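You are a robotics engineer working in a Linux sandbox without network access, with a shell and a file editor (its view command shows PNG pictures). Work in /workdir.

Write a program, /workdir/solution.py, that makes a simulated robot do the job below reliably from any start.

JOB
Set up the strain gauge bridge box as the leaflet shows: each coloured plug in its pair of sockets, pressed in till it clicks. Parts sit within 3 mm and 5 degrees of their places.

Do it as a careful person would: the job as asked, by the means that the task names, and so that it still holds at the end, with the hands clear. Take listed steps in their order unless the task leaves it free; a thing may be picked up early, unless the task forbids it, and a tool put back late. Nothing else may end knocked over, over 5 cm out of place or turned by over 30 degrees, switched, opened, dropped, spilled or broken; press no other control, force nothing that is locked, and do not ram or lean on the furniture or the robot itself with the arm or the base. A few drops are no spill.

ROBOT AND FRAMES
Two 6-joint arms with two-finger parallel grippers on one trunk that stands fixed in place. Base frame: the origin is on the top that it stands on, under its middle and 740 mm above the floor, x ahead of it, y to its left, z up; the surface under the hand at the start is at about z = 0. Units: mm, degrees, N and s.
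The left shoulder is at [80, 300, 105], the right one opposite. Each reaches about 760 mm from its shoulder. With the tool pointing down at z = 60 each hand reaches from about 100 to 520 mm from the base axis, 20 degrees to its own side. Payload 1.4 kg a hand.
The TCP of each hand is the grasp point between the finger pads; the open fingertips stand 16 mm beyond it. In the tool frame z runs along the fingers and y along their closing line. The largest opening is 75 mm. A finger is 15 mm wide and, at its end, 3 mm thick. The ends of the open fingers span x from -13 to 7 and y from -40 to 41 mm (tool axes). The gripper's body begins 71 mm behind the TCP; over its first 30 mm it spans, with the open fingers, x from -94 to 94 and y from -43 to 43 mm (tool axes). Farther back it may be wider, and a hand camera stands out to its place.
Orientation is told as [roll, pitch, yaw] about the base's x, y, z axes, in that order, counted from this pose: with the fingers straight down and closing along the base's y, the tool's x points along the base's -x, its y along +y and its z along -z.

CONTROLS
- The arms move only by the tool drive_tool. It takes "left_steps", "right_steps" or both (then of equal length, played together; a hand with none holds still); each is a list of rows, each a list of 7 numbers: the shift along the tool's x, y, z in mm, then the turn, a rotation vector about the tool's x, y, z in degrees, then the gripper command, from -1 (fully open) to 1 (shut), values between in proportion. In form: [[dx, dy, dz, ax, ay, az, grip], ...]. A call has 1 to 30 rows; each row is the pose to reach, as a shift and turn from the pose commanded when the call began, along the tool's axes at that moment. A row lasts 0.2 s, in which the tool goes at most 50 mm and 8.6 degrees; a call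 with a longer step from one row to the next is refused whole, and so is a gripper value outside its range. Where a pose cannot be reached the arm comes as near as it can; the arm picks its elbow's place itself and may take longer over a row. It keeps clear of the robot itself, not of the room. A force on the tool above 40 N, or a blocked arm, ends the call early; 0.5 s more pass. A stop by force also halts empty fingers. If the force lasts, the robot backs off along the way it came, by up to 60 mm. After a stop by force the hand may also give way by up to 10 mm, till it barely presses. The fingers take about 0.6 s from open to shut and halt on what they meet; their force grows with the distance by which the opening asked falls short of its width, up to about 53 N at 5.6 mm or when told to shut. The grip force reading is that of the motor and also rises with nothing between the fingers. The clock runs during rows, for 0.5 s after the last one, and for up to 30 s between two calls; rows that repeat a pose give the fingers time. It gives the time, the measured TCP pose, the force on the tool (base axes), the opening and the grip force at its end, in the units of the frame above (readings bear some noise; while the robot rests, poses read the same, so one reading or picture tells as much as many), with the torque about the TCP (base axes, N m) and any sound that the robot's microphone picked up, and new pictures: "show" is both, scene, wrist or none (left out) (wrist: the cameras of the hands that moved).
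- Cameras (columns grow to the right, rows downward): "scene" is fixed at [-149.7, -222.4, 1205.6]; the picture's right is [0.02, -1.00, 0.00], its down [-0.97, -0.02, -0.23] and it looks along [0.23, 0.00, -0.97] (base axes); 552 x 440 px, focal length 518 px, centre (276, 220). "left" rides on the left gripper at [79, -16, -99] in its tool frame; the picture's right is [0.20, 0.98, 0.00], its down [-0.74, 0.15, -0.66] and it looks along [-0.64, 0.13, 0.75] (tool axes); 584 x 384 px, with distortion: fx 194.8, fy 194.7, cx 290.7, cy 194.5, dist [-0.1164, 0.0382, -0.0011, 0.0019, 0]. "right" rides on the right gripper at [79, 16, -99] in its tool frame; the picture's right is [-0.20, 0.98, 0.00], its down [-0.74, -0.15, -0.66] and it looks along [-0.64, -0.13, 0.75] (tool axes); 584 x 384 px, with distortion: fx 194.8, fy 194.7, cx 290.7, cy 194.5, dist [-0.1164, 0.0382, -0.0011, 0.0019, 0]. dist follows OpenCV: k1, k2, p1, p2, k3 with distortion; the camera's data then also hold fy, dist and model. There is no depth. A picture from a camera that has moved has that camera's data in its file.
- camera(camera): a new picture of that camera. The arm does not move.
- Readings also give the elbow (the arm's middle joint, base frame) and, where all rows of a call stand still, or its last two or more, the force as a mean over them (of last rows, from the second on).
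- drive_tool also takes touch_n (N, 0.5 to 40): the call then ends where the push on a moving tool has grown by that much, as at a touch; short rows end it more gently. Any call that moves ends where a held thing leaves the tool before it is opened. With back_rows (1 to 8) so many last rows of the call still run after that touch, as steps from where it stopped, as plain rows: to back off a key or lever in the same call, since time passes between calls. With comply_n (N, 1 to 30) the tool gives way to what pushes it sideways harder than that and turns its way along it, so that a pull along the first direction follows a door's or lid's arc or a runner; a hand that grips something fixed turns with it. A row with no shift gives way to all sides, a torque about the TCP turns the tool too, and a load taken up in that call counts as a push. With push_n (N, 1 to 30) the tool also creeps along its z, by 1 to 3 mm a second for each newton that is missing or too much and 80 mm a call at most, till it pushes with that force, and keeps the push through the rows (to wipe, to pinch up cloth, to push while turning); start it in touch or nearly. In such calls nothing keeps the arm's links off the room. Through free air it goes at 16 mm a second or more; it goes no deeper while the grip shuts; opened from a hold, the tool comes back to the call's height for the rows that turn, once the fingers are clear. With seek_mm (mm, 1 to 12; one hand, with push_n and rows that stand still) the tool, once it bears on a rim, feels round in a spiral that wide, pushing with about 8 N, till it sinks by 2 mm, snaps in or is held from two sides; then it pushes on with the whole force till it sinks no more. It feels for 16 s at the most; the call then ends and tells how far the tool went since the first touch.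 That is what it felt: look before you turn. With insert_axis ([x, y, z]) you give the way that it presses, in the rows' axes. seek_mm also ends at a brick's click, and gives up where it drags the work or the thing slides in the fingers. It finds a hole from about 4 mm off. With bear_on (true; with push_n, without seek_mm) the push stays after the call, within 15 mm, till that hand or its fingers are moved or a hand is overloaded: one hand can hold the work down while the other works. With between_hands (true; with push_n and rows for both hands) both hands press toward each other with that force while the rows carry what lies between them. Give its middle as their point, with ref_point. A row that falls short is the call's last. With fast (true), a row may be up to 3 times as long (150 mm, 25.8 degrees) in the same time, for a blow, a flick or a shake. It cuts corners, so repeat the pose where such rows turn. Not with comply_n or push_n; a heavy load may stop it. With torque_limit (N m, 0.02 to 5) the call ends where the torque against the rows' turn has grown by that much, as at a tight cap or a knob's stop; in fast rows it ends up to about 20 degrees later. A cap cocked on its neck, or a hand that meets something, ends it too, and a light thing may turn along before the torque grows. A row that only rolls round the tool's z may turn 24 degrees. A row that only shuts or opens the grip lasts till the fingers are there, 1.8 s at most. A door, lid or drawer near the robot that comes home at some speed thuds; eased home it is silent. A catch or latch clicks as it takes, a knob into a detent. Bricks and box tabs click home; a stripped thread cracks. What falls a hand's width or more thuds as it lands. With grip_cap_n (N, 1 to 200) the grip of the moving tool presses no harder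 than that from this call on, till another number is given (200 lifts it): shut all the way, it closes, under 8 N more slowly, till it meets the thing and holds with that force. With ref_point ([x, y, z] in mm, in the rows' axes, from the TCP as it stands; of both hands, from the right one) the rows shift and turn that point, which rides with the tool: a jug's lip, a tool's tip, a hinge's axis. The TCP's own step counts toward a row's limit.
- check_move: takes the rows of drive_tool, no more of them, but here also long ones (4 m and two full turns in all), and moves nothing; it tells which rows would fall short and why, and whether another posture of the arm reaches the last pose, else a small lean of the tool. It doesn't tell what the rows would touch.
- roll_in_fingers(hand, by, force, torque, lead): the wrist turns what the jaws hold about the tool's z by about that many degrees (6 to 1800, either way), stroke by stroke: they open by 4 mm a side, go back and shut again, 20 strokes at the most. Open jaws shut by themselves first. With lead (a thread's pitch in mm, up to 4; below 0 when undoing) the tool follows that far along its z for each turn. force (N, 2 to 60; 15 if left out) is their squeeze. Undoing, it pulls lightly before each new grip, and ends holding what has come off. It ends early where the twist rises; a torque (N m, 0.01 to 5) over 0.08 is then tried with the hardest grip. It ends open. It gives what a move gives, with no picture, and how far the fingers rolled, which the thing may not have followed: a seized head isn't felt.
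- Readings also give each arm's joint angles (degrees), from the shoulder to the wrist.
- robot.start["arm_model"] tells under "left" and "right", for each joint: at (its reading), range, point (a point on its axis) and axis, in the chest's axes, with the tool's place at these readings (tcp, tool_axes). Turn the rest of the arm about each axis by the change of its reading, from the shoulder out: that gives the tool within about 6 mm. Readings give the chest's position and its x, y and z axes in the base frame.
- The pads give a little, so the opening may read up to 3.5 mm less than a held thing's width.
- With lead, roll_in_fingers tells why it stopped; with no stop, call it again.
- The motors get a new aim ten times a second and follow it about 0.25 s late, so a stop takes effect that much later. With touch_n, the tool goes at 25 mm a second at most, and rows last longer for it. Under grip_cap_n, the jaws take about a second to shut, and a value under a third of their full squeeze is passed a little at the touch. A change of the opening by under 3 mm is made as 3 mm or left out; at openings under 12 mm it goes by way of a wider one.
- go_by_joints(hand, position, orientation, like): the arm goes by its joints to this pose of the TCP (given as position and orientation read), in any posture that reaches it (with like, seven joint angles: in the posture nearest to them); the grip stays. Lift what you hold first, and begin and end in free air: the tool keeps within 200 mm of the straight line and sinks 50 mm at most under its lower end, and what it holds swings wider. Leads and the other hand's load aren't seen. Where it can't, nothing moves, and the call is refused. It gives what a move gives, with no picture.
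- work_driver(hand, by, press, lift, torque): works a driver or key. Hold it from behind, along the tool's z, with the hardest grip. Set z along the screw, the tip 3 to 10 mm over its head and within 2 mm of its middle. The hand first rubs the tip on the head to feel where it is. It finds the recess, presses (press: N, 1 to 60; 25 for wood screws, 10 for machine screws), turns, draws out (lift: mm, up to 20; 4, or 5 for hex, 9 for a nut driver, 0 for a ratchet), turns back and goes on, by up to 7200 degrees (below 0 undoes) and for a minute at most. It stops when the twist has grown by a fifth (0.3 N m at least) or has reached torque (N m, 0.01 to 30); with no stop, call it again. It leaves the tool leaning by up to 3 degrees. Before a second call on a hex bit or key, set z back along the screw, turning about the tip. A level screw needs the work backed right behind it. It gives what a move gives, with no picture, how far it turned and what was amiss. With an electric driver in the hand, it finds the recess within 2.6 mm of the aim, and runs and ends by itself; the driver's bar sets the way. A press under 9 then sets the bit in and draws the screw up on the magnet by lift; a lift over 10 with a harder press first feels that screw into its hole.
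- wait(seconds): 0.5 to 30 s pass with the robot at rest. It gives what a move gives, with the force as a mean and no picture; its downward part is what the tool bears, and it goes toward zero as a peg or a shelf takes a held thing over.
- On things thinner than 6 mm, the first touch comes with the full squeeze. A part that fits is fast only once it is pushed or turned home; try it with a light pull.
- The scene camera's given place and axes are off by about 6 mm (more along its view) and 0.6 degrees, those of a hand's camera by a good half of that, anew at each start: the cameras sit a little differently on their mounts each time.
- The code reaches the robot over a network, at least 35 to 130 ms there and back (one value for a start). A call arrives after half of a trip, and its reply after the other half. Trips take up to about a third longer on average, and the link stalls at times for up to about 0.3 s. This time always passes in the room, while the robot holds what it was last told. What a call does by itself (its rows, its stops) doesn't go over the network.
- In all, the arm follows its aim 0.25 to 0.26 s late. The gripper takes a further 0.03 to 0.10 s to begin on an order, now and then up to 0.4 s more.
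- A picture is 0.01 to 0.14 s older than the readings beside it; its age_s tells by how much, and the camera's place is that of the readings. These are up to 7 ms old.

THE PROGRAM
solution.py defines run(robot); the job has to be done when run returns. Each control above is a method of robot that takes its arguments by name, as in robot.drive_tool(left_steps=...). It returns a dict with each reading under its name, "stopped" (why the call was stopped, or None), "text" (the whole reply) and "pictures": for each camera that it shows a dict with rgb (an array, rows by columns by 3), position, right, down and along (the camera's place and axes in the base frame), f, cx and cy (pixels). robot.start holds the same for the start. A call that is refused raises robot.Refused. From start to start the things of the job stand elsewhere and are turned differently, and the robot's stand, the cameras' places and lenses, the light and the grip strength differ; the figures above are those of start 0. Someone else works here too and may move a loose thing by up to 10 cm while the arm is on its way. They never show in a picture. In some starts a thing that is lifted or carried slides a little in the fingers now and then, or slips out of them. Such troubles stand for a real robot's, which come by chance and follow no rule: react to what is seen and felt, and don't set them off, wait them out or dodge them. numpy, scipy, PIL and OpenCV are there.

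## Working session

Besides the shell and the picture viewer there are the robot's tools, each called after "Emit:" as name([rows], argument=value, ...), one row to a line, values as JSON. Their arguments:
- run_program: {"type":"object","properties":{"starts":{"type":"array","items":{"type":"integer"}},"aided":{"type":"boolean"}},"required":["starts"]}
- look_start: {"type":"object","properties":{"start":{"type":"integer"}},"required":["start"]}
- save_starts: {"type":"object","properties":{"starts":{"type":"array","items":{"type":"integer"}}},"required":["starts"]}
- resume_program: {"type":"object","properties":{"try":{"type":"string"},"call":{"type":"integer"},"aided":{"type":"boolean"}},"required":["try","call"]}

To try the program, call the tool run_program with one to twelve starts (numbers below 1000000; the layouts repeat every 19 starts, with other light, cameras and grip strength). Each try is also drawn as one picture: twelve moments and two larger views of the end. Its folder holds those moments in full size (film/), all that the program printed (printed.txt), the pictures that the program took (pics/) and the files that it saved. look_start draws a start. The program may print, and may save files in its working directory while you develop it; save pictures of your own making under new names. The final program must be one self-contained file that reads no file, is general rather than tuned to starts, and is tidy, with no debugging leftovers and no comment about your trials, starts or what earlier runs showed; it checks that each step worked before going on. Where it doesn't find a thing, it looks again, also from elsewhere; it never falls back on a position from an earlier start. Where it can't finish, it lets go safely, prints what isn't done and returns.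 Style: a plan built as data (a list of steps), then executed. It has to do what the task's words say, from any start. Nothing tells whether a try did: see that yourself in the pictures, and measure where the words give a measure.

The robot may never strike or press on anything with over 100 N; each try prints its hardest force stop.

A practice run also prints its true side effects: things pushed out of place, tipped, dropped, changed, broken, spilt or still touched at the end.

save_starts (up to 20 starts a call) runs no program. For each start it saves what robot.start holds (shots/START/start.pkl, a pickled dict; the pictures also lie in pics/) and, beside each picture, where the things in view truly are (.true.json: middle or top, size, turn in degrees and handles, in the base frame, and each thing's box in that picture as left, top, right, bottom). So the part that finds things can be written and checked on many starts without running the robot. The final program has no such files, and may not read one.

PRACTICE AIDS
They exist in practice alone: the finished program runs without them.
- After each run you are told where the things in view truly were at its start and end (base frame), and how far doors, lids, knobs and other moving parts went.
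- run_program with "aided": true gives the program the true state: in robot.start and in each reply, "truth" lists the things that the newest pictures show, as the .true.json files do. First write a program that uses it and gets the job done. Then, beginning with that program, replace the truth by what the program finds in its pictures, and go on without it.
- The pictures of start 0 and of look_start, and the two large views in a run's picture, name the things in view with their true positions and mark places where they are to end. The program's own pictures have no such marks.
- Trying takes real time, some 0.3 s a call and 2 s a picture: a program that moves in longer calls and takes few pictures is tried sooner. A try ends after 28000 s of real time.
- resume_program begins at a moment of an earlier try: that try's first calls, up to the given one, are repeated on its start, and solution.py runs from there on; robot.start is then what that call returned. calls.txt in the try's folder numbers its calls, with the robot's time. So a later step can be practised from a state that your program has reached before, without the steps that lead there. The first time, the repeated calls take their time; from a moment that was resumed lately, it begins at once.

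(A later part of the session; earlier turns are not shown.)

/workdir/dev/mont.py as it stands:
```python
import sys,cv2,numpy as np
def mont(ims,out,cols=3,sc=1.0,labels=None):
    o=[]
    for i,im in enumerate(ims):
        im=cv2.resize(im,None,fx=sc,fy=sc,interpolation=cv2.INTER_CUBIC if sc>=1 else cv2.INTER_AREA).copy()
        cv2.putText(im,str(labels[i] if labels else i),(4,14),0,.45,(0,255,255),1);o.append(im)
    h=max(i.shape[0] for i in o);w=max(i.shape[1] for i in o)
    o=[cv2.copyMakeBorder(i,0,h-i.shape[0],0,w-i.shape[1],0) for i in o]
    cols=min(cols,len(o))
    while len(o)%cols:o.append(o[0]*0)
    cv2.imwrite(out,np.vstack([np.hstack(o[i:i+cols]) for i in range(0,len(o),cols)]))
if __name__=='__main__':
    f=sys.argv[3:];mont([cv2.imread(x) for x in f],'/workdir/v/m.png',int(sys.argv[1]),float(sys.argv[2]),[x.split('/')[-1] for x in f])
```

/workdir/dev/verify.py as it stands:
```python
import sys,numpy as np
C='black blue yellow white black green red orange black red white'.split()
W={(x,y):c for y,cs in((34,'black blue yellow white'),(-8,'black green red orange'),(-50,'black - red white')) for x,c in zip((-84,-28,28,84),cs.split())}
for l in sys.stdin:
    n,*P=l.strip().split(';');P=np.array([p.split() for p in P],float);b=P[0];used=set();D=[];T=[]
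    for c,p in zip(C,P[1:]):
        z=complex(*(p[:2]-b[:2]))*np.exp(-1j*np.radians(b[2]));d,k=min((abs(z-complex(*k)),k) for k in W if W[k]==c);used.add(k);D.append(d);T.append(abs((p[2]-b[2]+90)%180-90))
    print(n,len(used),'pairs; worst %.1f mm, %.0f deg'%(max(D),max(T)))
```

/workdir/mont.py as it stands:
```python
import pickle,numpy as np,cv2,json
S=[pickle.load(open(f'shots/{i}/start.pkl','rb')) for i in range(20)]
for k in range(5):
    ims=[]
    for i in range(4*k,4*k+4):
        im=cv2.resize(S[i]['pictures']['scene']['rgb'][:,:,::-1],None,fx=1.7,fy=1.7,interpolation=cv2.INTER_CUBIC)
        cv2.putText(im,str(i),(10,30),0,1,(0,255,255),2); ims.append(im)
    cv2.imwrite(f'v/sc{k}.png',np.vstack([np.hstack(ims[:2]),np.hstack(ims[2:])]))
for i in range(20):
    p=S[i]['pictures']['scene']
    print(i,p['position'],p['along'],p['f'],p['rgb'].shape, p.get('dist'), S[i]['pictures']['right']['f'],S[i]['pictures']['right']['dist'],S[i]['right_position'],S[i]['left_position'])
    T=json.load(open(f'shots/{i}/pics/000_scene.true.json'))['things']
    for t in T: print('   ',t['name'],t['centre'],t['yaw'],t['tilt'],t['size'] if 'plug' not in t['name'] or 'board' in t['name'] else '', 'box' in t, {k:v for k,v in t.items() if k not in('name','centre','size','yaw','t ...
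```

View /workdir/runs/036_start135/film.png

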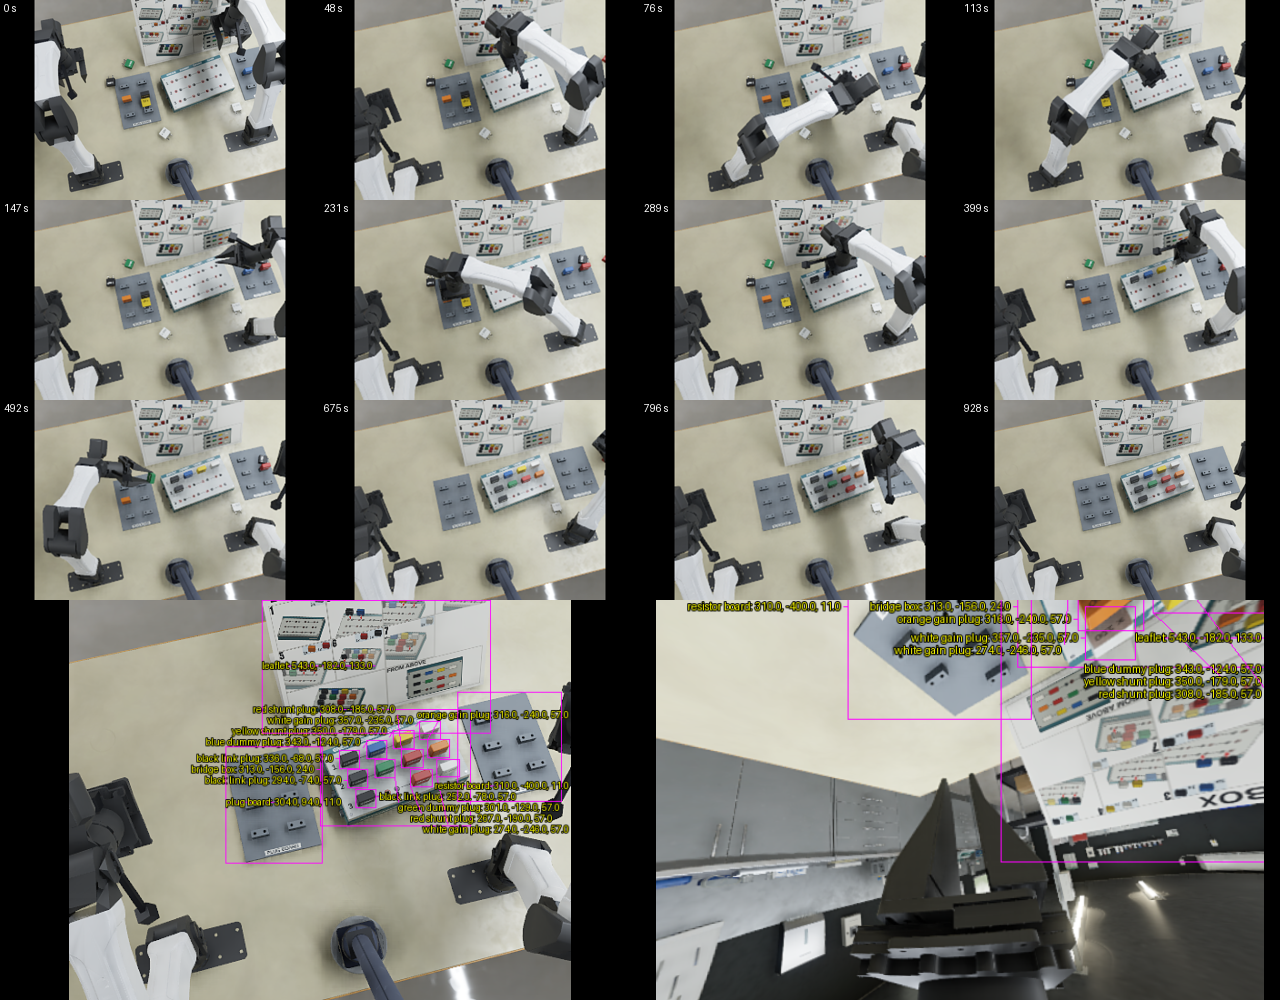

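Emit:
run_program(starts=[141,142,143,144,145,146,147,148,172,150])

```text
start 141: the program ran to its end; ended at 951 s after 661 calls; force stops 0; side effects: none; picture: runs/037_start141/film.png
truly, at the start (base frame, mm): bridge box middle [285.0, -155.0, 24.0], turned -90.0 degrees; black link plug middle [306.0, 57.0, 31.0], turned -94.0 degrees; blue dummy plug middle [312.0, -364.0, 31.0], turned -90.0 degrees; yellow shunt plug middle [147.0, -85.0, 8.0], turned -168.0 degrees; white gain plug middle [380.0, -2.0, 12.0], turned -147.0 degrees; black link plug middle [413.0, -224.0, 8.0], turned -88.0 degrees; green dummy plug middle [186.0, 107.0, 11.0], turned 70.0 degrees; red shunt plug middle [155.0, -290.0, 8.0], turned -130.0 degrees; orange gain plug middle [311.0, 129.0, 31.0], turned -94.0 degrees; black link plug middle [408.0, -100.0, 8.0], turned 102.0 degrees; red shunt plug middle [312.0, -436.0, 31.0], turned -90.0 degrees; white gain plug middle [217.0, -307.0, 10.0], turned 10.0 degrees; resistor board middle [310.0, -400.0, 11.0], turned -90.0 degrees; leaflet middle [556.0, -158.0, 133.0], turned -89.0 degrees; plug board middle [307.0, 93.0, 11.0], turned -94.0 degrees
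truly, at the end (base frame, mm): bridge box middle [285.0, -155.0, 24.0], turned -90.0 degrees; black link plug middle [277.0, -71.0, 57.0], turned -90.0 degrees; blue dummy plug middle [319.0, -127.0, 57.0], turned 90.0 degrees; yellow shunt plug middle [319.0, -183.0, 57.0], turned -90.0 degrees; white gain plug middle [235.0, -239.0, 57.0], turned 90.0 degrees; black link plug middle [319.0, -71.0, 57.0], turned -90.0 degrees; green dummy plug middle [277.0, -127.0, 57.0], turned 90.0 degrees; red shunt plug middle [235.0, -183.0, 57.0], turned -90.0 degrees; orange gain plug middle [277.0, -239.0, 57.0], turned -90.0 degrees; black link plug middle [235.0, -71.0, 57.0], turned 90.0 degrees; white gain plug middle [319.0, -239.0, 57.0], turned -90.0 degrees; resistor board middle [310.0, -400.0, 11.0], turned -90.0 degrees; plug board middle [307.0, 93.0, 11.0], turned -94.0 degrees; leaflet middle [556.0, -158.0, 133.0], turned -89.0 degrees
The bridge box is set up.

start 142: the program ran to its end; ended at 1031 s after 787 calls; force stops 0; side effects: none; picture: runs/037_start142/film.png
truly, at the start (base frame, mm): bridge box middle [285.0, -155.0, 24.0], turned -90.0 degrees; black link plug middle [312.0, 54.0, 31.0], turned -90.0 degrees; blue dummy plug middle [312.0, -364.0, 31.0], turned -90.0 degrees; yellow shunt plug middle [203.0, 90.0, 14.0], turned 126.0 degrees; white gain plug middle [417.0, -99.0, 8.0], turned 115.0 degrees; black link plug middle [409.0, -260.0, 8.0], turned 127.0 degrees; green dummy plug middle [180.0, -210.0, 8.0], turned 176.0 degrees; red shunt plug middle [301.0, -495.0, 11.0], turned 158.0 degrees; orange gain plug middle [312.0, 126.0, 31.0], turned -90.0 degrees; black link plug middle [152.0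, -12.0, 8.0], turned -141.0 degrees; red shunt plug middle [312.0, -436.0, 31.0], turned -90.0 degrees; white gain plug middle [165.0, -303.0, 8.0], turned 4.0 degrees; resistor board middle [310.0, -400.0, 11.0], turned -90.0 degrees; leaflet middle [563.0, -146.0, 133.0], turned -92.0 degrees; plug board middle [310.0, 90.0, 11.0], turned -90.0 degrees
truly, at the end (base frame, mm): bridge box middle [285.0, -155.0, 24.0], turned -90.0 degrees; black link plug middle [277.0, -71.0, 57.0], turned -90.0 degrees; blue dummy plug middle [319.0, -127.0, 57.0], turned 90.0 degrees; yellow shunt plug middle [319.0, -183.0, 57.0], turned -90.0 degrees; white gain plug middle [319.0, -239.0, 57.0], turned -90.0 degrees; black link plug middle [235.0, -71.0, 57.0], turned 90.0 degrees; green dummy plug middle [277.0, -127.0, 57.0], turned 90.0 degrees; red shunt plug middle [235.0, -183.0, 57.0], turned -90.0 degrees; orange gain plug middle [277.0, -239.0, 57.0], turned -90.0 degrees; black link plug middle [319.0, -71.0, 57.0], turned -90.0 degrees; red shunt plug middle [277.0, -183.0, 57.0], turned -90.0 degrees; white gain plug middle [235.0, -239.0, 57.0], turned -90.0 degrees; resistor board middle [310.0, -400.0, 11.0], turned -90.0 degrees; plug board middle [309.0, 90.0, 11.0], turned -90.0 degrees; leaflet middle [563.0, -146.0, 133.0], turned -92.0 degrees
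plug white into gain 1: the right arm stopped: row 2 (row 2: the arm would meet the robot's body; short by 10.0 mm and 0.0 degrees)
plug white into gain 3: the right arm stopped: row 3 (row 3: the arm would meet the robot's body; short by 6.0 mm and 0.0 degrees)
The bridge box is set up.

start 143: the program ran to its end; ended at 1308 s after 834 calls; force stops 1, the hardest at 40 N; side effects: none; picture: runs/037_start143/film.png
truly, at the start (base frame, mm): bridge box middle [246.0, -136.0, 24.0], turned -90.0 degrees; black link plug middle [313.0, 54.0, 31.0], turned -91.0 degrees; blue dummy plug middle [294.0, -361.0, 31.0], turned -71.0 degrees; yellow shunt plug middle [277.0, 73.0, 17.0], turned -75.0 degrees; white gain plug middle [311.0, 175.0, 12.0], turned 161.0 degrees; black link plug middle [265.0, -406.0, 14.0], turned -25.0 degrees; green dummy plug middle [456.0, -197.0, 8.0], turned 116.0 degrees; red shunt plug middle [391.0, -93.0, 8.0], turned 82.0 degrees; orange gain plug middle [312.0, 126.0, 31.0], turned -90.0 degrees; black link plug middle [47.0, 87.0, 8.0], turned -88.0 degrees; red shunt plug middle [317.0, -429.0, 31.0], turned -71.0 degrees; white gain plug middle [213.0, -330.0, 10.0], turned 26.0 degrees; resistor board middle [303.0, -396.0, 11.0], turned -71.0 degrees; leaflet middle [578.0, -125.0, 133.0], turned -84.0 degrees; plug board middle [310.0, 90.0, 11.0], turned -90.0 degrees
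truly, at the end (base frame, mm): bridge box middle [246.0, -136.0, 24.0], turned -90.0 degrees; black link plug middle [280.0, -52.0, 57.0], turned -90.0 degrees; blue dummy plug middle [280.0, -108.0, 57.0], turned 90.0 degrees; yellow shunt plug middle [280.0, -164.0, 57.0], turned 90.0 degrees; white gain plug middle [196.0, -220.0, 57.0], turned 90.0 degrees; black link plug middle [196.0, -52.0, 57.0], turned 90.0 degrees; green dummy plug middle [238.0, -107.0, 57.0], turned 90.0 degrees; red shunt plug middle [196.0, -164.0, 57.0], turned 90.0 degrees; orange gain plug middle [238.0, -220.0, 57.0], turned -90.0 degrees; black link plug middle [238.0, -52.0, 57.0], turned 90.0 degrees; red shunt plug middle [238.0, -164.0, 57.0], turned 90.0 degrees; white gain plug middle [280.0, -220.0, 57.0], turned -90.0 degrees; resistor board middle [303.0, -396.0, 11.0], turned -71.0 degrees; plug board middle [307.0, 94.0, 11.0], turned -92.0 degrees
plug yellow into shunt 1: the yellow plug has moved
plug yellow into shunt 1: the yellow plug has moved
plug yellow into shunt 1: the yellow plug has moved
plug yellow into shunt 1: the yellow plug has moved
plug white into gain 1: the left arm stopped: stopped in row 5 (left hand): the held thing left the tool; the commanded pose is now the measured one
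plug black into bridge 3: the black plug is not where it was
plug white into gain 3: the plug is not where it was
The bridge box is set up.

start 144: the program ran to its end; ended at 1062 s after 698 calls; force stops 0; side effects: none; picture: runs/037_start144/film.png
truly, at the start (base frame, mm): bridge box middle [270.0, -248.0, 24.0], turned -100.0 degrees; black link plug middle [312.0, -46.0, 31.0], turned -90.0 degrees; blue dummy plug middle [312.0, -464.0, 31.0], turned -90.0 degrees; yellow shunt plug middle [343.0, 36.0, 17.0], turned 90.0 degrees; white gain plug middle [435.0, 24.0, 11.0], turned -147.0 degrees; black link plug middle [128.0, -515.0, 8.0], turned -93.0 degrees; green dummy plug middle [426.0, 114.0, 8.0], turned -30.0 degrees; red shunt plug middle [429.0, -493.0, 12.0], turned 21.0 degrees; orange gain plug middle [312.0, 26.0, 31.0], turned -89.0 degrees; black link plug middle [234.0, 135.0, 8.0], turned 20.0 degrees; red shunt plug middle [312.0, -536.0, 31.0], turned -90.0 degrees; white gain plug middle [306.0, -644.0, 8.0], turned -69.0 degrees; leaflet middle [586.0, -286.0, 133.0], turned -94.0 degrees; resistor board middle [310.0, -500.0, 11.0], turned -90.0 degrees; plug board middle [310.0, -10.0, 11.0], turned -90.0 degrees
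truly, at the end (base frame, mm): bridge box middle [270.0, -248.0, 24.0], turned -100.0 degrees; black link plug middle [318.0, -171.0, 57.0], turned -100.0 degrees; blue dummy plug middle [308.0, -227.0, 57.0], turned -100.0 degrees; yellow shunt plug middle [298.0, -282.0, 57.0], turned 80.0 degrees; white gain plug middle [289.0, -337.0, 57.0], turned -100.0 degrees; black link plug middle [236.0, -156.0, 57.0], turned 80.0 degrees; green dummy plug middle [267.0, -219.0, 57.0], turned -100.0 degrees; red shunt plug middle [216.0, -267.0, 57.0], turned -100.0 degrees; orange gain plug middle [247.0, -329.0, 57.0], turned -100.0 degrees; black link plug middle [277.0, -164.0, 57.0], turned 80.0 degrees; red shunt plug middle [257.0, -274.0, 57.0], turned -100.0 degrees; white gain plug middle [206.0, -322.0, 57.0], turned -100.0 degrees; resistor board middle [310.0, -500.0, 11.0], turned -90.0 degrees; plug board middle [311.0, -9.0, 11.0], turned -90.0 degrees; leaflet middle [586.0, -286.0, 133.0], turned -94.0 degrees
plug black into bridge 3: the black plug is not where it was
The bridge box is set up.

start 145: the program ran to its end; ended at 1136 s after 777 calls; force stops 0; side effects: none; picture: runs/037_start145/film.png
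truly, at the start (base frame, mm): bridge box middle [382.0, -191.0, 24.0], turned -45.0 degrees; black link plug middle [253.0, -24.0, 31.0], turned -45.0 degrees; blue dummy plug middle [549.0, -320.0, 31.0], turned -45.0 degrees; yellow shunt plug middle [124.0, 64.0, 8.0], turned 166.0 degrees; white gain plug middle [83.0, -125.0, 8.0], turned 105.0 degrees; black link plug middle [360.0, -370.0, 8.0], turned 156.0 degrees; green dummy plug middle [198.0, 157.0, 8.0], turned -73.0 degrees; red shunt plug middle [605.0, -453.0, 10.0], turned -151.0 degrees; orange gain plug middle [202.0, 27.0, 31.0], turned -45.0 degrees; black link plug middle [253.0, 101.0, 14.0], turned 92.0 degrees; red shunt plug middle [600.0, -371.0, 31.0], turned -45.0 degrees; white gain plug middle [543.0, -161.0, 8.0], turned -51.0 degrees; resistor board middle [573.0, -346.0, 11.0], turned -45.0 degrees; leaflet middle [588.0, 14.0, 133.0], turned -39.0 degrees; plug board middle [226.0, 0.0, 11.0], turned -45.0 degrees
truly, at the end (base frame, mm): bridge box middle [382.0, -191.0, 24.0], turned -45.0 degrees; black link plug middle [346.0, -107.0, 57.0], turned -45.0 degrees; blue dummy plug middle [386.0, -147.0, 58.0], turned -45.0 degrees; yellow shunt plug middle [426.0, -187.0, 57.0], turned -45.0 degrees; white gain plug middle [465.0, -226.0, 57.0], turned -45.0 degrees; black link plug middle [317.0, -137.0, 57.0], turned -45.0 degrees; green dummy plug middle [356.0, -177.0, 57.0], turned -45.0 degrees; red shunt plug middle [366.0, -246.0, 57.0], turned -45.0 degrees; orange gain plug middle [436.0, -256.0, 57.0], turned 135.0 degrees; black link plug middle [287.0, -167.0, 57.0], turned -45.0 degrees; red shunt plug middle [396.0, -216.0, 57.0], turned -45.0 degrees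; white gain plug middle [406.0, -286.0, 57.0], turned -45.0 degrees; plug board middle [226.0, 0.0, 11.0], turned -45.0 degrees; resistor board middle [573.0, -346.0, 11.0], turned -45.0 degrees
plug white into gain 3: the white plug is not where it was
The bridge box is set up.

start 146: the program ran to its end; ended at 906 s after 624 calls; force stops 0; side effects: none; picture: runs/037_start146/film.png
truly, at the start (base frame, mm): bridge box middle [276.0, -71.0, 24.0], turned -90.0 degrees; black link plug middle [312.0, 154.0, 31.0], turned -90.0 degrees; blue dummy plug middle [312.0, -264.0, 31.0], turned -90.0 degrees; yellow shunt plug middle [194.0, 121.0, 12.0], turned 13.0 degrees; white gain plug middle [247.0, 359.0, 8.0], turned 86.0 degrees; black link plug middle [163.0, -239.0, 8.0], turned 75.0 degrees; green dummy plug middle [408.0, 182.0, 14.0], turned 67.0 degrees; red shunt plug middle [368.0, -390.0, 11.0], turned -109.0 degrees; orange gain plug middle [312.0, 226.0, 31.0], turned -90.0 degrees; black link plug middle [420.0, 24.0, 8.0], turned 72.0 degrees; red shunt plug middle [312.0, -336.0, 31.0], turned -90.0 degrees; white gain plug middle [367.0, -304.0, 14.0], turned -6.0 degrees; resistor board middle [310.0, -300.0, 11.0], turned -90.0 degrees; plug board middle [310.0, 190.0, 11.0], turned -90.0 degrees; leaflet middle [589.0, -69.0, 133.0], turned -90.0 degrees
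truly, at the end (base frame, mm): bridge box middle [276.0, -71.0, 24.0], turned -90.0 degrees; black link plug middle [268.0, 13.0, 57.0], turned -90.0 degrees; blue dummy plug middle [310.0, -43.0, 57.0], turned 90.0 degrees; yellow shunt plug middle [310.0, -99.0, 57.0], turned 90.0 degrees; white gain plug middle [310.0, -155.0, 58.0], turned 90.0 degrees; black link plug middle [226.0, 13.0, 57.0], turned 90.0 degrees; green dummy plug middle [268.0, -43.0, 58.0], turned 90.0 degrees; red shunt plug middle [226.0, -99.0, 57.0], turned 90.0 degrees; orange gain plug middle [268.0, -155.0, 57.0], turned -90.0 degrees; black link plug middle [310.0, 13.0, 57.0], turned 90.0 degrees; red shunt plug middle [268.0, -99.0, 57.0], turned 90.0 degrees; white gain plug middle [226.0, -155.0, 57.0], turned 90.0 degrees; resistor board middle [310.0, -300.0, 11.0], turned -90.0 degrees; plug board middle [310.0, 190.0, 11.0], turned -90.0 degrees
plug white into gain 3: the plug may have slid in the fingers
The bridge box is set up.

start 147: the program ran to its end; ended at 951 s after 658 calls; force stops 0; side effects: none; picture: runs/037_start147/film.png
truly, at the start (base frame, mm): bridge box middle [294.0, -208.0, 24.0], turned -94.0 degrees; black link plug middle [326.0, 8.0, 31.0], turned -90.0 degrees; blue dummy plug middle [299.0, -411.0, 31.0], turned -92.0 degrees; yellow shunt plug middle [145.0, -169.0, 8.0], turned -41.0 degrees; white gain plug middle [424.0, -52.0, 8.0], turned 70.0 degrees; black link plug middle [384.0, -388.0, 14.0], turned 68.0 degrees; green dummy plug middle [144.0, -19.0, 8.0], turned 44.0 degrees; red shunt plug middle [409.0, -479.0, 13.0], turned 121.0 degrees; orange gain plug middle [326.0, 80.0, 31.0], turned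 -90.0 degrees; black link plug middle [258.0, 196.0, 8.0], turned 45.0 degrees; red shunt plug middle [296.0, -483.0, 31.0], turned -92.0 degrees; white gain plug middle [338.0, -619.0, 8.0], turned -121.0 degrees; leaflet middle [578.0, -231.0, 133.0], turned -96.0 degrees; resistor board middle [295.0, -447.0, 11.0], turned -92.0 degrees; plug board middle [324.0, 44.0, 11.0], turned -90.0 degrees
truly, at the end (base frame, mm): bridge box middle [294.0, -208.0, 24.0], turned -94.0 degrees; black link plug middle [291.0, -124.0, 57.0], turned -94.0 degrees; blue dummy plug middle [329.0, -183.0, 57.0], turned -94.0 degrees; yellow shunt plug middle [326.0, -239.0, 57.0], turned -94.0 degrees; white gain plug middle [322.0, -295.0, 57.0], turned -94.0 degrees; black link plug middle [250.0, -121.0, 57.0], turned 86.0 degrees; green dummy plug middle [288.0, -180.0, 57.0], turned -94.0 degrees; red shunt plug middle [242.0, -233.0, 57.0], turned -94.0 degrees; orange gain plug middle [280.0, -292.0, 57.0], turned -94.0 degrees; black link plug middle [333.0, -126.0, 58.0], turned 86.0 degrees; red shunt plug middle [284.0, -236.0, 57.0], turned -94.0 degrees; white gain plug middle [238.0, -288.0, 57.0], turned -94.0 degrees; resistor board middle [295.0, -447.0, 11.0], turned -92.0 degrees; plug board middle [324.0, 44.0, 11.0], turned -90.0 degrees; leaflet middle [578.0, -231.0, 133.0], turned -96.0 degrees
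The bridge box is set up.

start 148: the program ran to its end; ended at 1025 s after 804 calls; force stops 1, the hardest at 40 N; side effects: none; picture: runs/037_start148/film.png
truly, at the start (base frame, mm): bridge box middle [258.0, -176.0, 24.0], turned -88.0 degrees; black link plug middle [312.0, 54.0, 31.0], turned -90.0 degrees; blue dummy plug middle [303.0, -363.0, 31.0], turned -90.0 degrees; yellow shunt plug middle [450.0, 190.0, 8.0], turned -149.0 degrees; white gain plug middle [401.0, 33.0, 14.0], turned -9.0 degrees; black link plug middle [407.0, -414.0, 14.0], turned 131.0 degrees; green dummy plug middle [150.0, 54.0, 8.0], turned -17.0 degrees; red shunt plug middle [403.0, -298.0, 10.0], turned 22.0 degrees; orange gain plug middle [312.0, 126.0, 31.0], turned -90.0 degrees; black link plug middle [292.0, 237.0, 8.0], turned 132.0 degrees; red shunt plug middle [303.0, -435.0, 31.0], turned -90.0 degrees; white gain plug middle [222.0, -534.0, 8.0], turned -146.0 degrees; resistor board middle [301.0, -399.0, 11.0], turned -90.0 degrees; leaflet middle [571.0, -166.0, 133.0], turned -86.0 degrees; plug board middle [310.0, 90.0, 11.0], turned -90.0 degrees
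truly, at the end (base frame, mm): bridge box middle [258.0, -176.0, 24.0], turned -88.0 degrees; black link plug middle [205.0, -94.0, 57.0], turned -88.0 degrees; blue dummy plug middle [291.0, -147.0, 57.0], turned -88.0 degrees; yellow shunt plug middle [293.0, -203.0, 57.0], turned -88.0 degrees; white gain plug middle [211.0, -262.0, 58.0], turned -88.0 degrees; black link plug middle [247.0, -92.0, 57.0], turned 92.0 degrees; green dummy plug middle [249.0, -148.0, 57.0], turned -88.0 degrees; red shunt plug middle [209.0, -206.0, 57.0], turned -88.0 degrees; orange gain plug middle [253.0, -260.0, 57.0], turned -88.0 degrees; black link plug middle [289.0, -90.0, 57.0], turned 92.0 degrees; red shunt plug middle [251.0, -204.0, 57.0], turned -88.0 degrees; white gain plug middle [295.0, -258.0, 57.0], turned -88.0 degrees; resistor board middle [301.0, -399.0, 11.0], turned -90.0 degrees; plug board middle [310.0, 90.0, 11.0], turned -90.0 degrees; leaflet middle [571.0, -166.0, 133.0], turned -86.0 degrees
plug black into bridge 2: the plug may have slid in the fingers
The bridge box is set up.

start 172: the program ran to its end; ended at 993 s after 678 calls; force stops 0; side effects: none; picture: runs/037_start172/film.png
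truly, at the start (base frame, mm): bridge box middle [361.0, -203.0, 24.0], turned -53.0 degrees; black link plug middle [253.0, -24.0, 31.0], turned -45.0 degrees; blue dummy plug middle [549.0, -320.0, 31.0], turned -45.0 degrees; yellow shunt plug middle [178.0, 66.0, 13.0], turned -140.0 degrees; white gain plug middle [245.0, 143.0, 10.0], turned 30.0 degrees; black link plug middle [672.0, -280.0, 12.0], turned 105.0 degrees; green dummy plug middle [358.0, -7.0, 8.0], turned -5.0 degrees; red shunt plug middle [661.0, -463.0, 8.0], turned -39.0 degrees; orange gain plug middle [202.0, 27.0, 31.0], turned -45.0 degrees; black link plug middle [397.0, -39.0, 8.0], turned -33.0 degrees; red shunt plug middle [600.0, -371.0, 31.0], turned -45.0 degrees; white gain plug middle [493.0, -443.0, 11.0], turned 61.0 degrees; resistor board middle [573.0, -346.0, 11.0], turned -45.0 degrees; leaflet middle [578.0, 11.0, 133.0], turned -40.0 degrees; plug board middle [226.0, 0.0, 11.0], turned -45.0 degrees
truly, at the end (base frame, mm): bridge box middle [361.0, -203.0, 24.0], turned -53.0 degrees; black link plug middle [337.0, -115.0, 57.0], turned -53.0 degrees; blue dummy plug middle [370.0, -159.0, 57.0], turned -53.0 degrees; yellow shunt plug middle [404.0, -204.0, 57.0], turned -53.0 degrees; white gain plug middle [439.0, -249.0, 57.0], turned -53.0 degrees; black link plug middle [303.0, -141.0, 58.0], turned -53.0 degrees; green dummy plug middle [337.0, -185.0, 57.0], turned -53.0 degrees; red shunt plug middle [338.0, -255.0, 57.0], turned -53.0 degrees; orange gain plug middle [405.0, -274.0, 57.0], turned 127.0 degrees; black link plug middle [270.0, -167.0, 58.0], turned -53.0 degrees; red shunt plug middle [371.0, -230.0, 57.0], turned -53.0 degrees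; white gain plug middle [372.0, -300.0, 57.0], turned -53.0 degrees; plug board middle [226.0, 0.0, 11.0], turned -45.0 degrees; resistor board middle [573.0, -346.0, 11.0], turned -45.0 degrees
The bridge box is set up.

start 150: the program ran to its end; ended at 1083 s after 879 calls; force stops 0; side effects: none; picture: runs/037_start150/film.png
truly, at the start (base frame, mm): bridge box middle [206.0, -228.0, 24.0], turned -92.0 degrees; black link plug middle [268.0, 7.0, 31.0], turned -81.0 degrees; blue dummy plug middle [262.0, -414.0, 31.0], turned -90.0 degrees; yellow shunt plug middle [187.0, 33.0, 14.0], turned -97.0 degrees; white gain plug middle [179.0, 117.0, 12.0], turned -130.0 degrees; black link plug middle [352.0, -318.0, 8.0], turned 163.0 degrees; green dummy plug middle [374.0, 63.0, 12.0], turned 72.0 degrees; red shunt plug middle [333.0, -484.0, 14.0], turned 73.0 degrees; orange gain plug middle [256.0, 78.0, 31.0], turned -81.0 degrees; black link plug middle [345.0, -93.0, 8.0], turned 87.0 degrees; red shunt plug middle [262.0, -486.0, 31.0], turned -90.0 degrees; white gain plug middle [90.0, -448.0, 8.0], turned -5.0 degrees; leaflet middle [531.0, -174.0, 133.0], turned -84.0 degrees; resistor board middle [260.0, -450.0, 11.0], turned -90.0 degrees; plug board middle [260.0, 42.0, 11.0], turned -81.0 degrees
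truly, at the end (base frame, mm): bridge box middle [224.0, -230.0, 24.0], turned -91.0 degrees; black link plug middle [259.0, -147.0, 57.0], turned -91.0 degrees; blue dummy plug middle [258.0, -203.0, 57.0], turned -91.0 degrees; yellow shunt plug middle [257.0, -259.0, 58.0], turned -91.0 degrees; white gain plug middle [256.0, -315.0, 57.0], turned -91.0 degrees; black link plug middle [175.0, -145.0, 57.0], turned 89.0 degrees; green dummy plug middle [216.0, -202.0, 57.0], turned -91.0 degrees; red shunt plug middle [173.0, -258.0, 57.0], turned 89.0 degrees; orange gain plug middle [214.0, -314.0, 57.0], turned -91.0 degrees; black link plug middle [217.0, -146.0, 57.0], turned 89.0 degrees; red shunt plug middle [215.0, -258.0, 57.0], turned -91.0 degrees; white gain plug middle [172.0, -313.0, 57.0], turned -91.0 degrees; resistor board middle [260.0, -450.0, 11.0], turned -90.0 degrees; plug board middle [260.0, 42.0, 11.0], turned -81.0 degrees; leaflet middle [531.0, -174.0, 133.0], turned -84.0 degrees
The bridge box is set up.
```

```bash
cd /workdir; cmp solution.py dev/solution_036.py && echo current; ./py dev/verify.py <<'EOF'
142;285 -155 -90;277 -71 -90;319 -127 90;319 -183 -90;319 -239 -90;235 -71 90;277 -127 90;235 -183 -90;277 -239 -90;319 -71 -90;277 -183 -90;235 -239 -90
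143;246 -136 -90;280 -52 -90;280 -108 90;280 -164 90;196 -220 90;196 -52 90;238 -107 90;196 -164 90;238 -220 -90;238 -52 90;238 -164 90;280 -220 -90
144;270 -248 -100;318 -171 -100;308 -227 -100;298 -282 80;289 -337 -100;236 -156 80;267 -219 -100;216 -267 -100;247 -329 -100;277 -164 80;257 -274 -100;206 -322 -100
145;382 -191 -45;346 -107 -45;386 -147 -45;426 -187 -45;465 -226 -45;317 -137 -45;356 -177 -45;366 -246 -45;436 -256 135;287 -167 -45;396 -216 -45;406 -286 -45
146;276 -71 -90;268 13 -90;310 -43 90;310 -99 90;310 -155 90;226 13 90;268 -43 90;226 -99 90;268 -155 -90;310 13 90;268 -99 90;226 -155 90
147;294 -208 -94;291 -124 -94;329 -183 -94;326 -239 -94;322 -295 -94;250 -121 86;288 -180 -94;242 -233 -94;280 -292 -94;333 -126 86;284 -236 -94;238 -288 -94
148;258 -176 -88;205 -94 -88;291 -147 -88;293 -203 -88;211 -262 -88;247 -92 92;249 -148 -88;209 -206 -88;253 -260 -88;289 -90 92;251 -204 -88;295 -258 -88
172;361 -203 -53;337 -115 -53;370 -159 -53;404 -204 -53;439 -249 -53;303 -141 -53;337 -185 -53;338 -255 -53;405 -274 127;270 -167 -53;371 -230 -53;372 -300 -53
150;224 -230 -91;259 -147 -91;258 -203 -91;257 -259 -91;256 -315 -91;175 -145 89;216 -202 -91;173 -258 89;214 -314 -91;217 -146 89;215 -258 -91;172 -313 -91
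EOF
ls runs/037_start141/film | tr '\n' ' '
```

```text
current
142 11 pairs; worst 0.0 mm, 0 deg
143 11 pairs; worst 1.0 mm, 0 deg
144 11 pairs; worst 0.9 mm, 0 deg
145 11 pairs; worst 0.9 mm, 0 deg
146 11 pairs; worst 0.0 mm, 0 deg
147 11 pairs; worst 1.0 mm, 0 deg
148 11 pairs; worst 0.9 mm, 0 deg
172 11 pairs; worst 1.8 mm, 0 deg
150 11 pairs; worst 1.0 mm, 0 deg
00_0s.png 01_41s.png 02_71s.png 03_113s.png 04_159s.png 05_244s.png 06_303s.png 07_419s.png 08_584s.png 09_764s.png 10_847s.png 11_951s.png 
```

View /workdir/runs/037_start141/film.png

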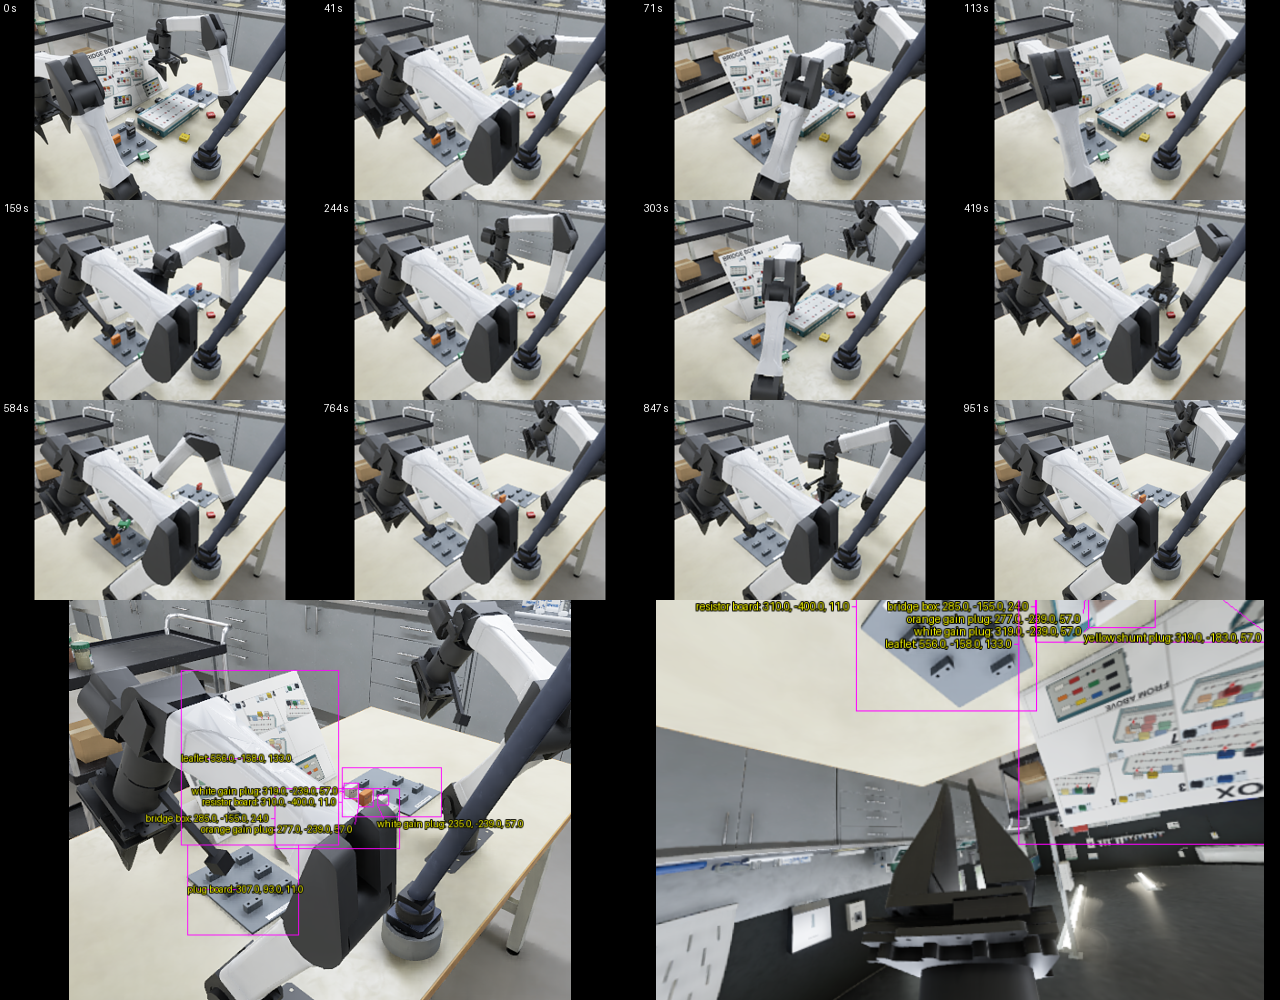

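```bash
cd /workdir && f=$(ls runs/037_start141/pics/*.png | sort -V | tail -4); echo $f | tr ' ' '\n' | xargs -n1 basename; python3 dev/mont.py 2 1.1 $f
```

```text
706_right.png
708_right.png
710_right.png
713_right.png
```

View /workdir/v/m.png

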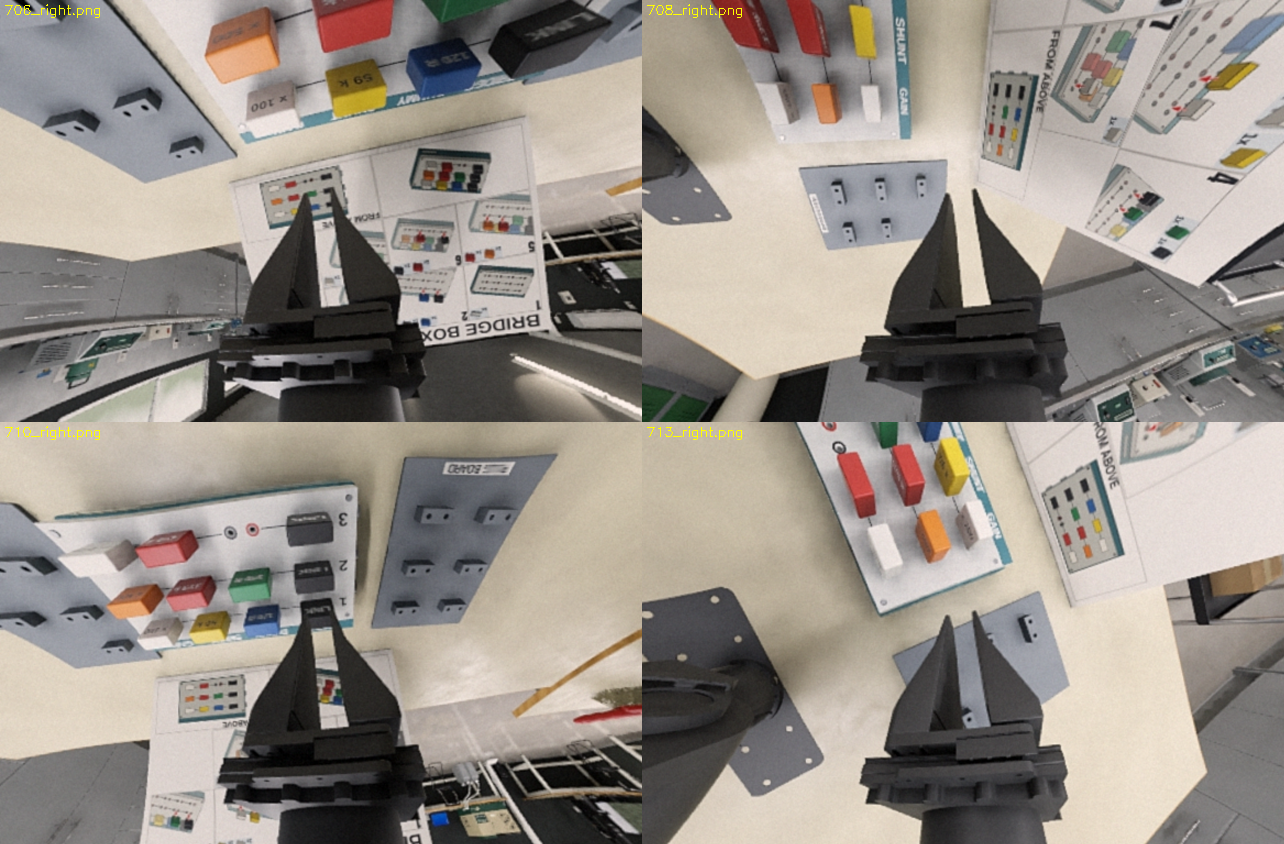

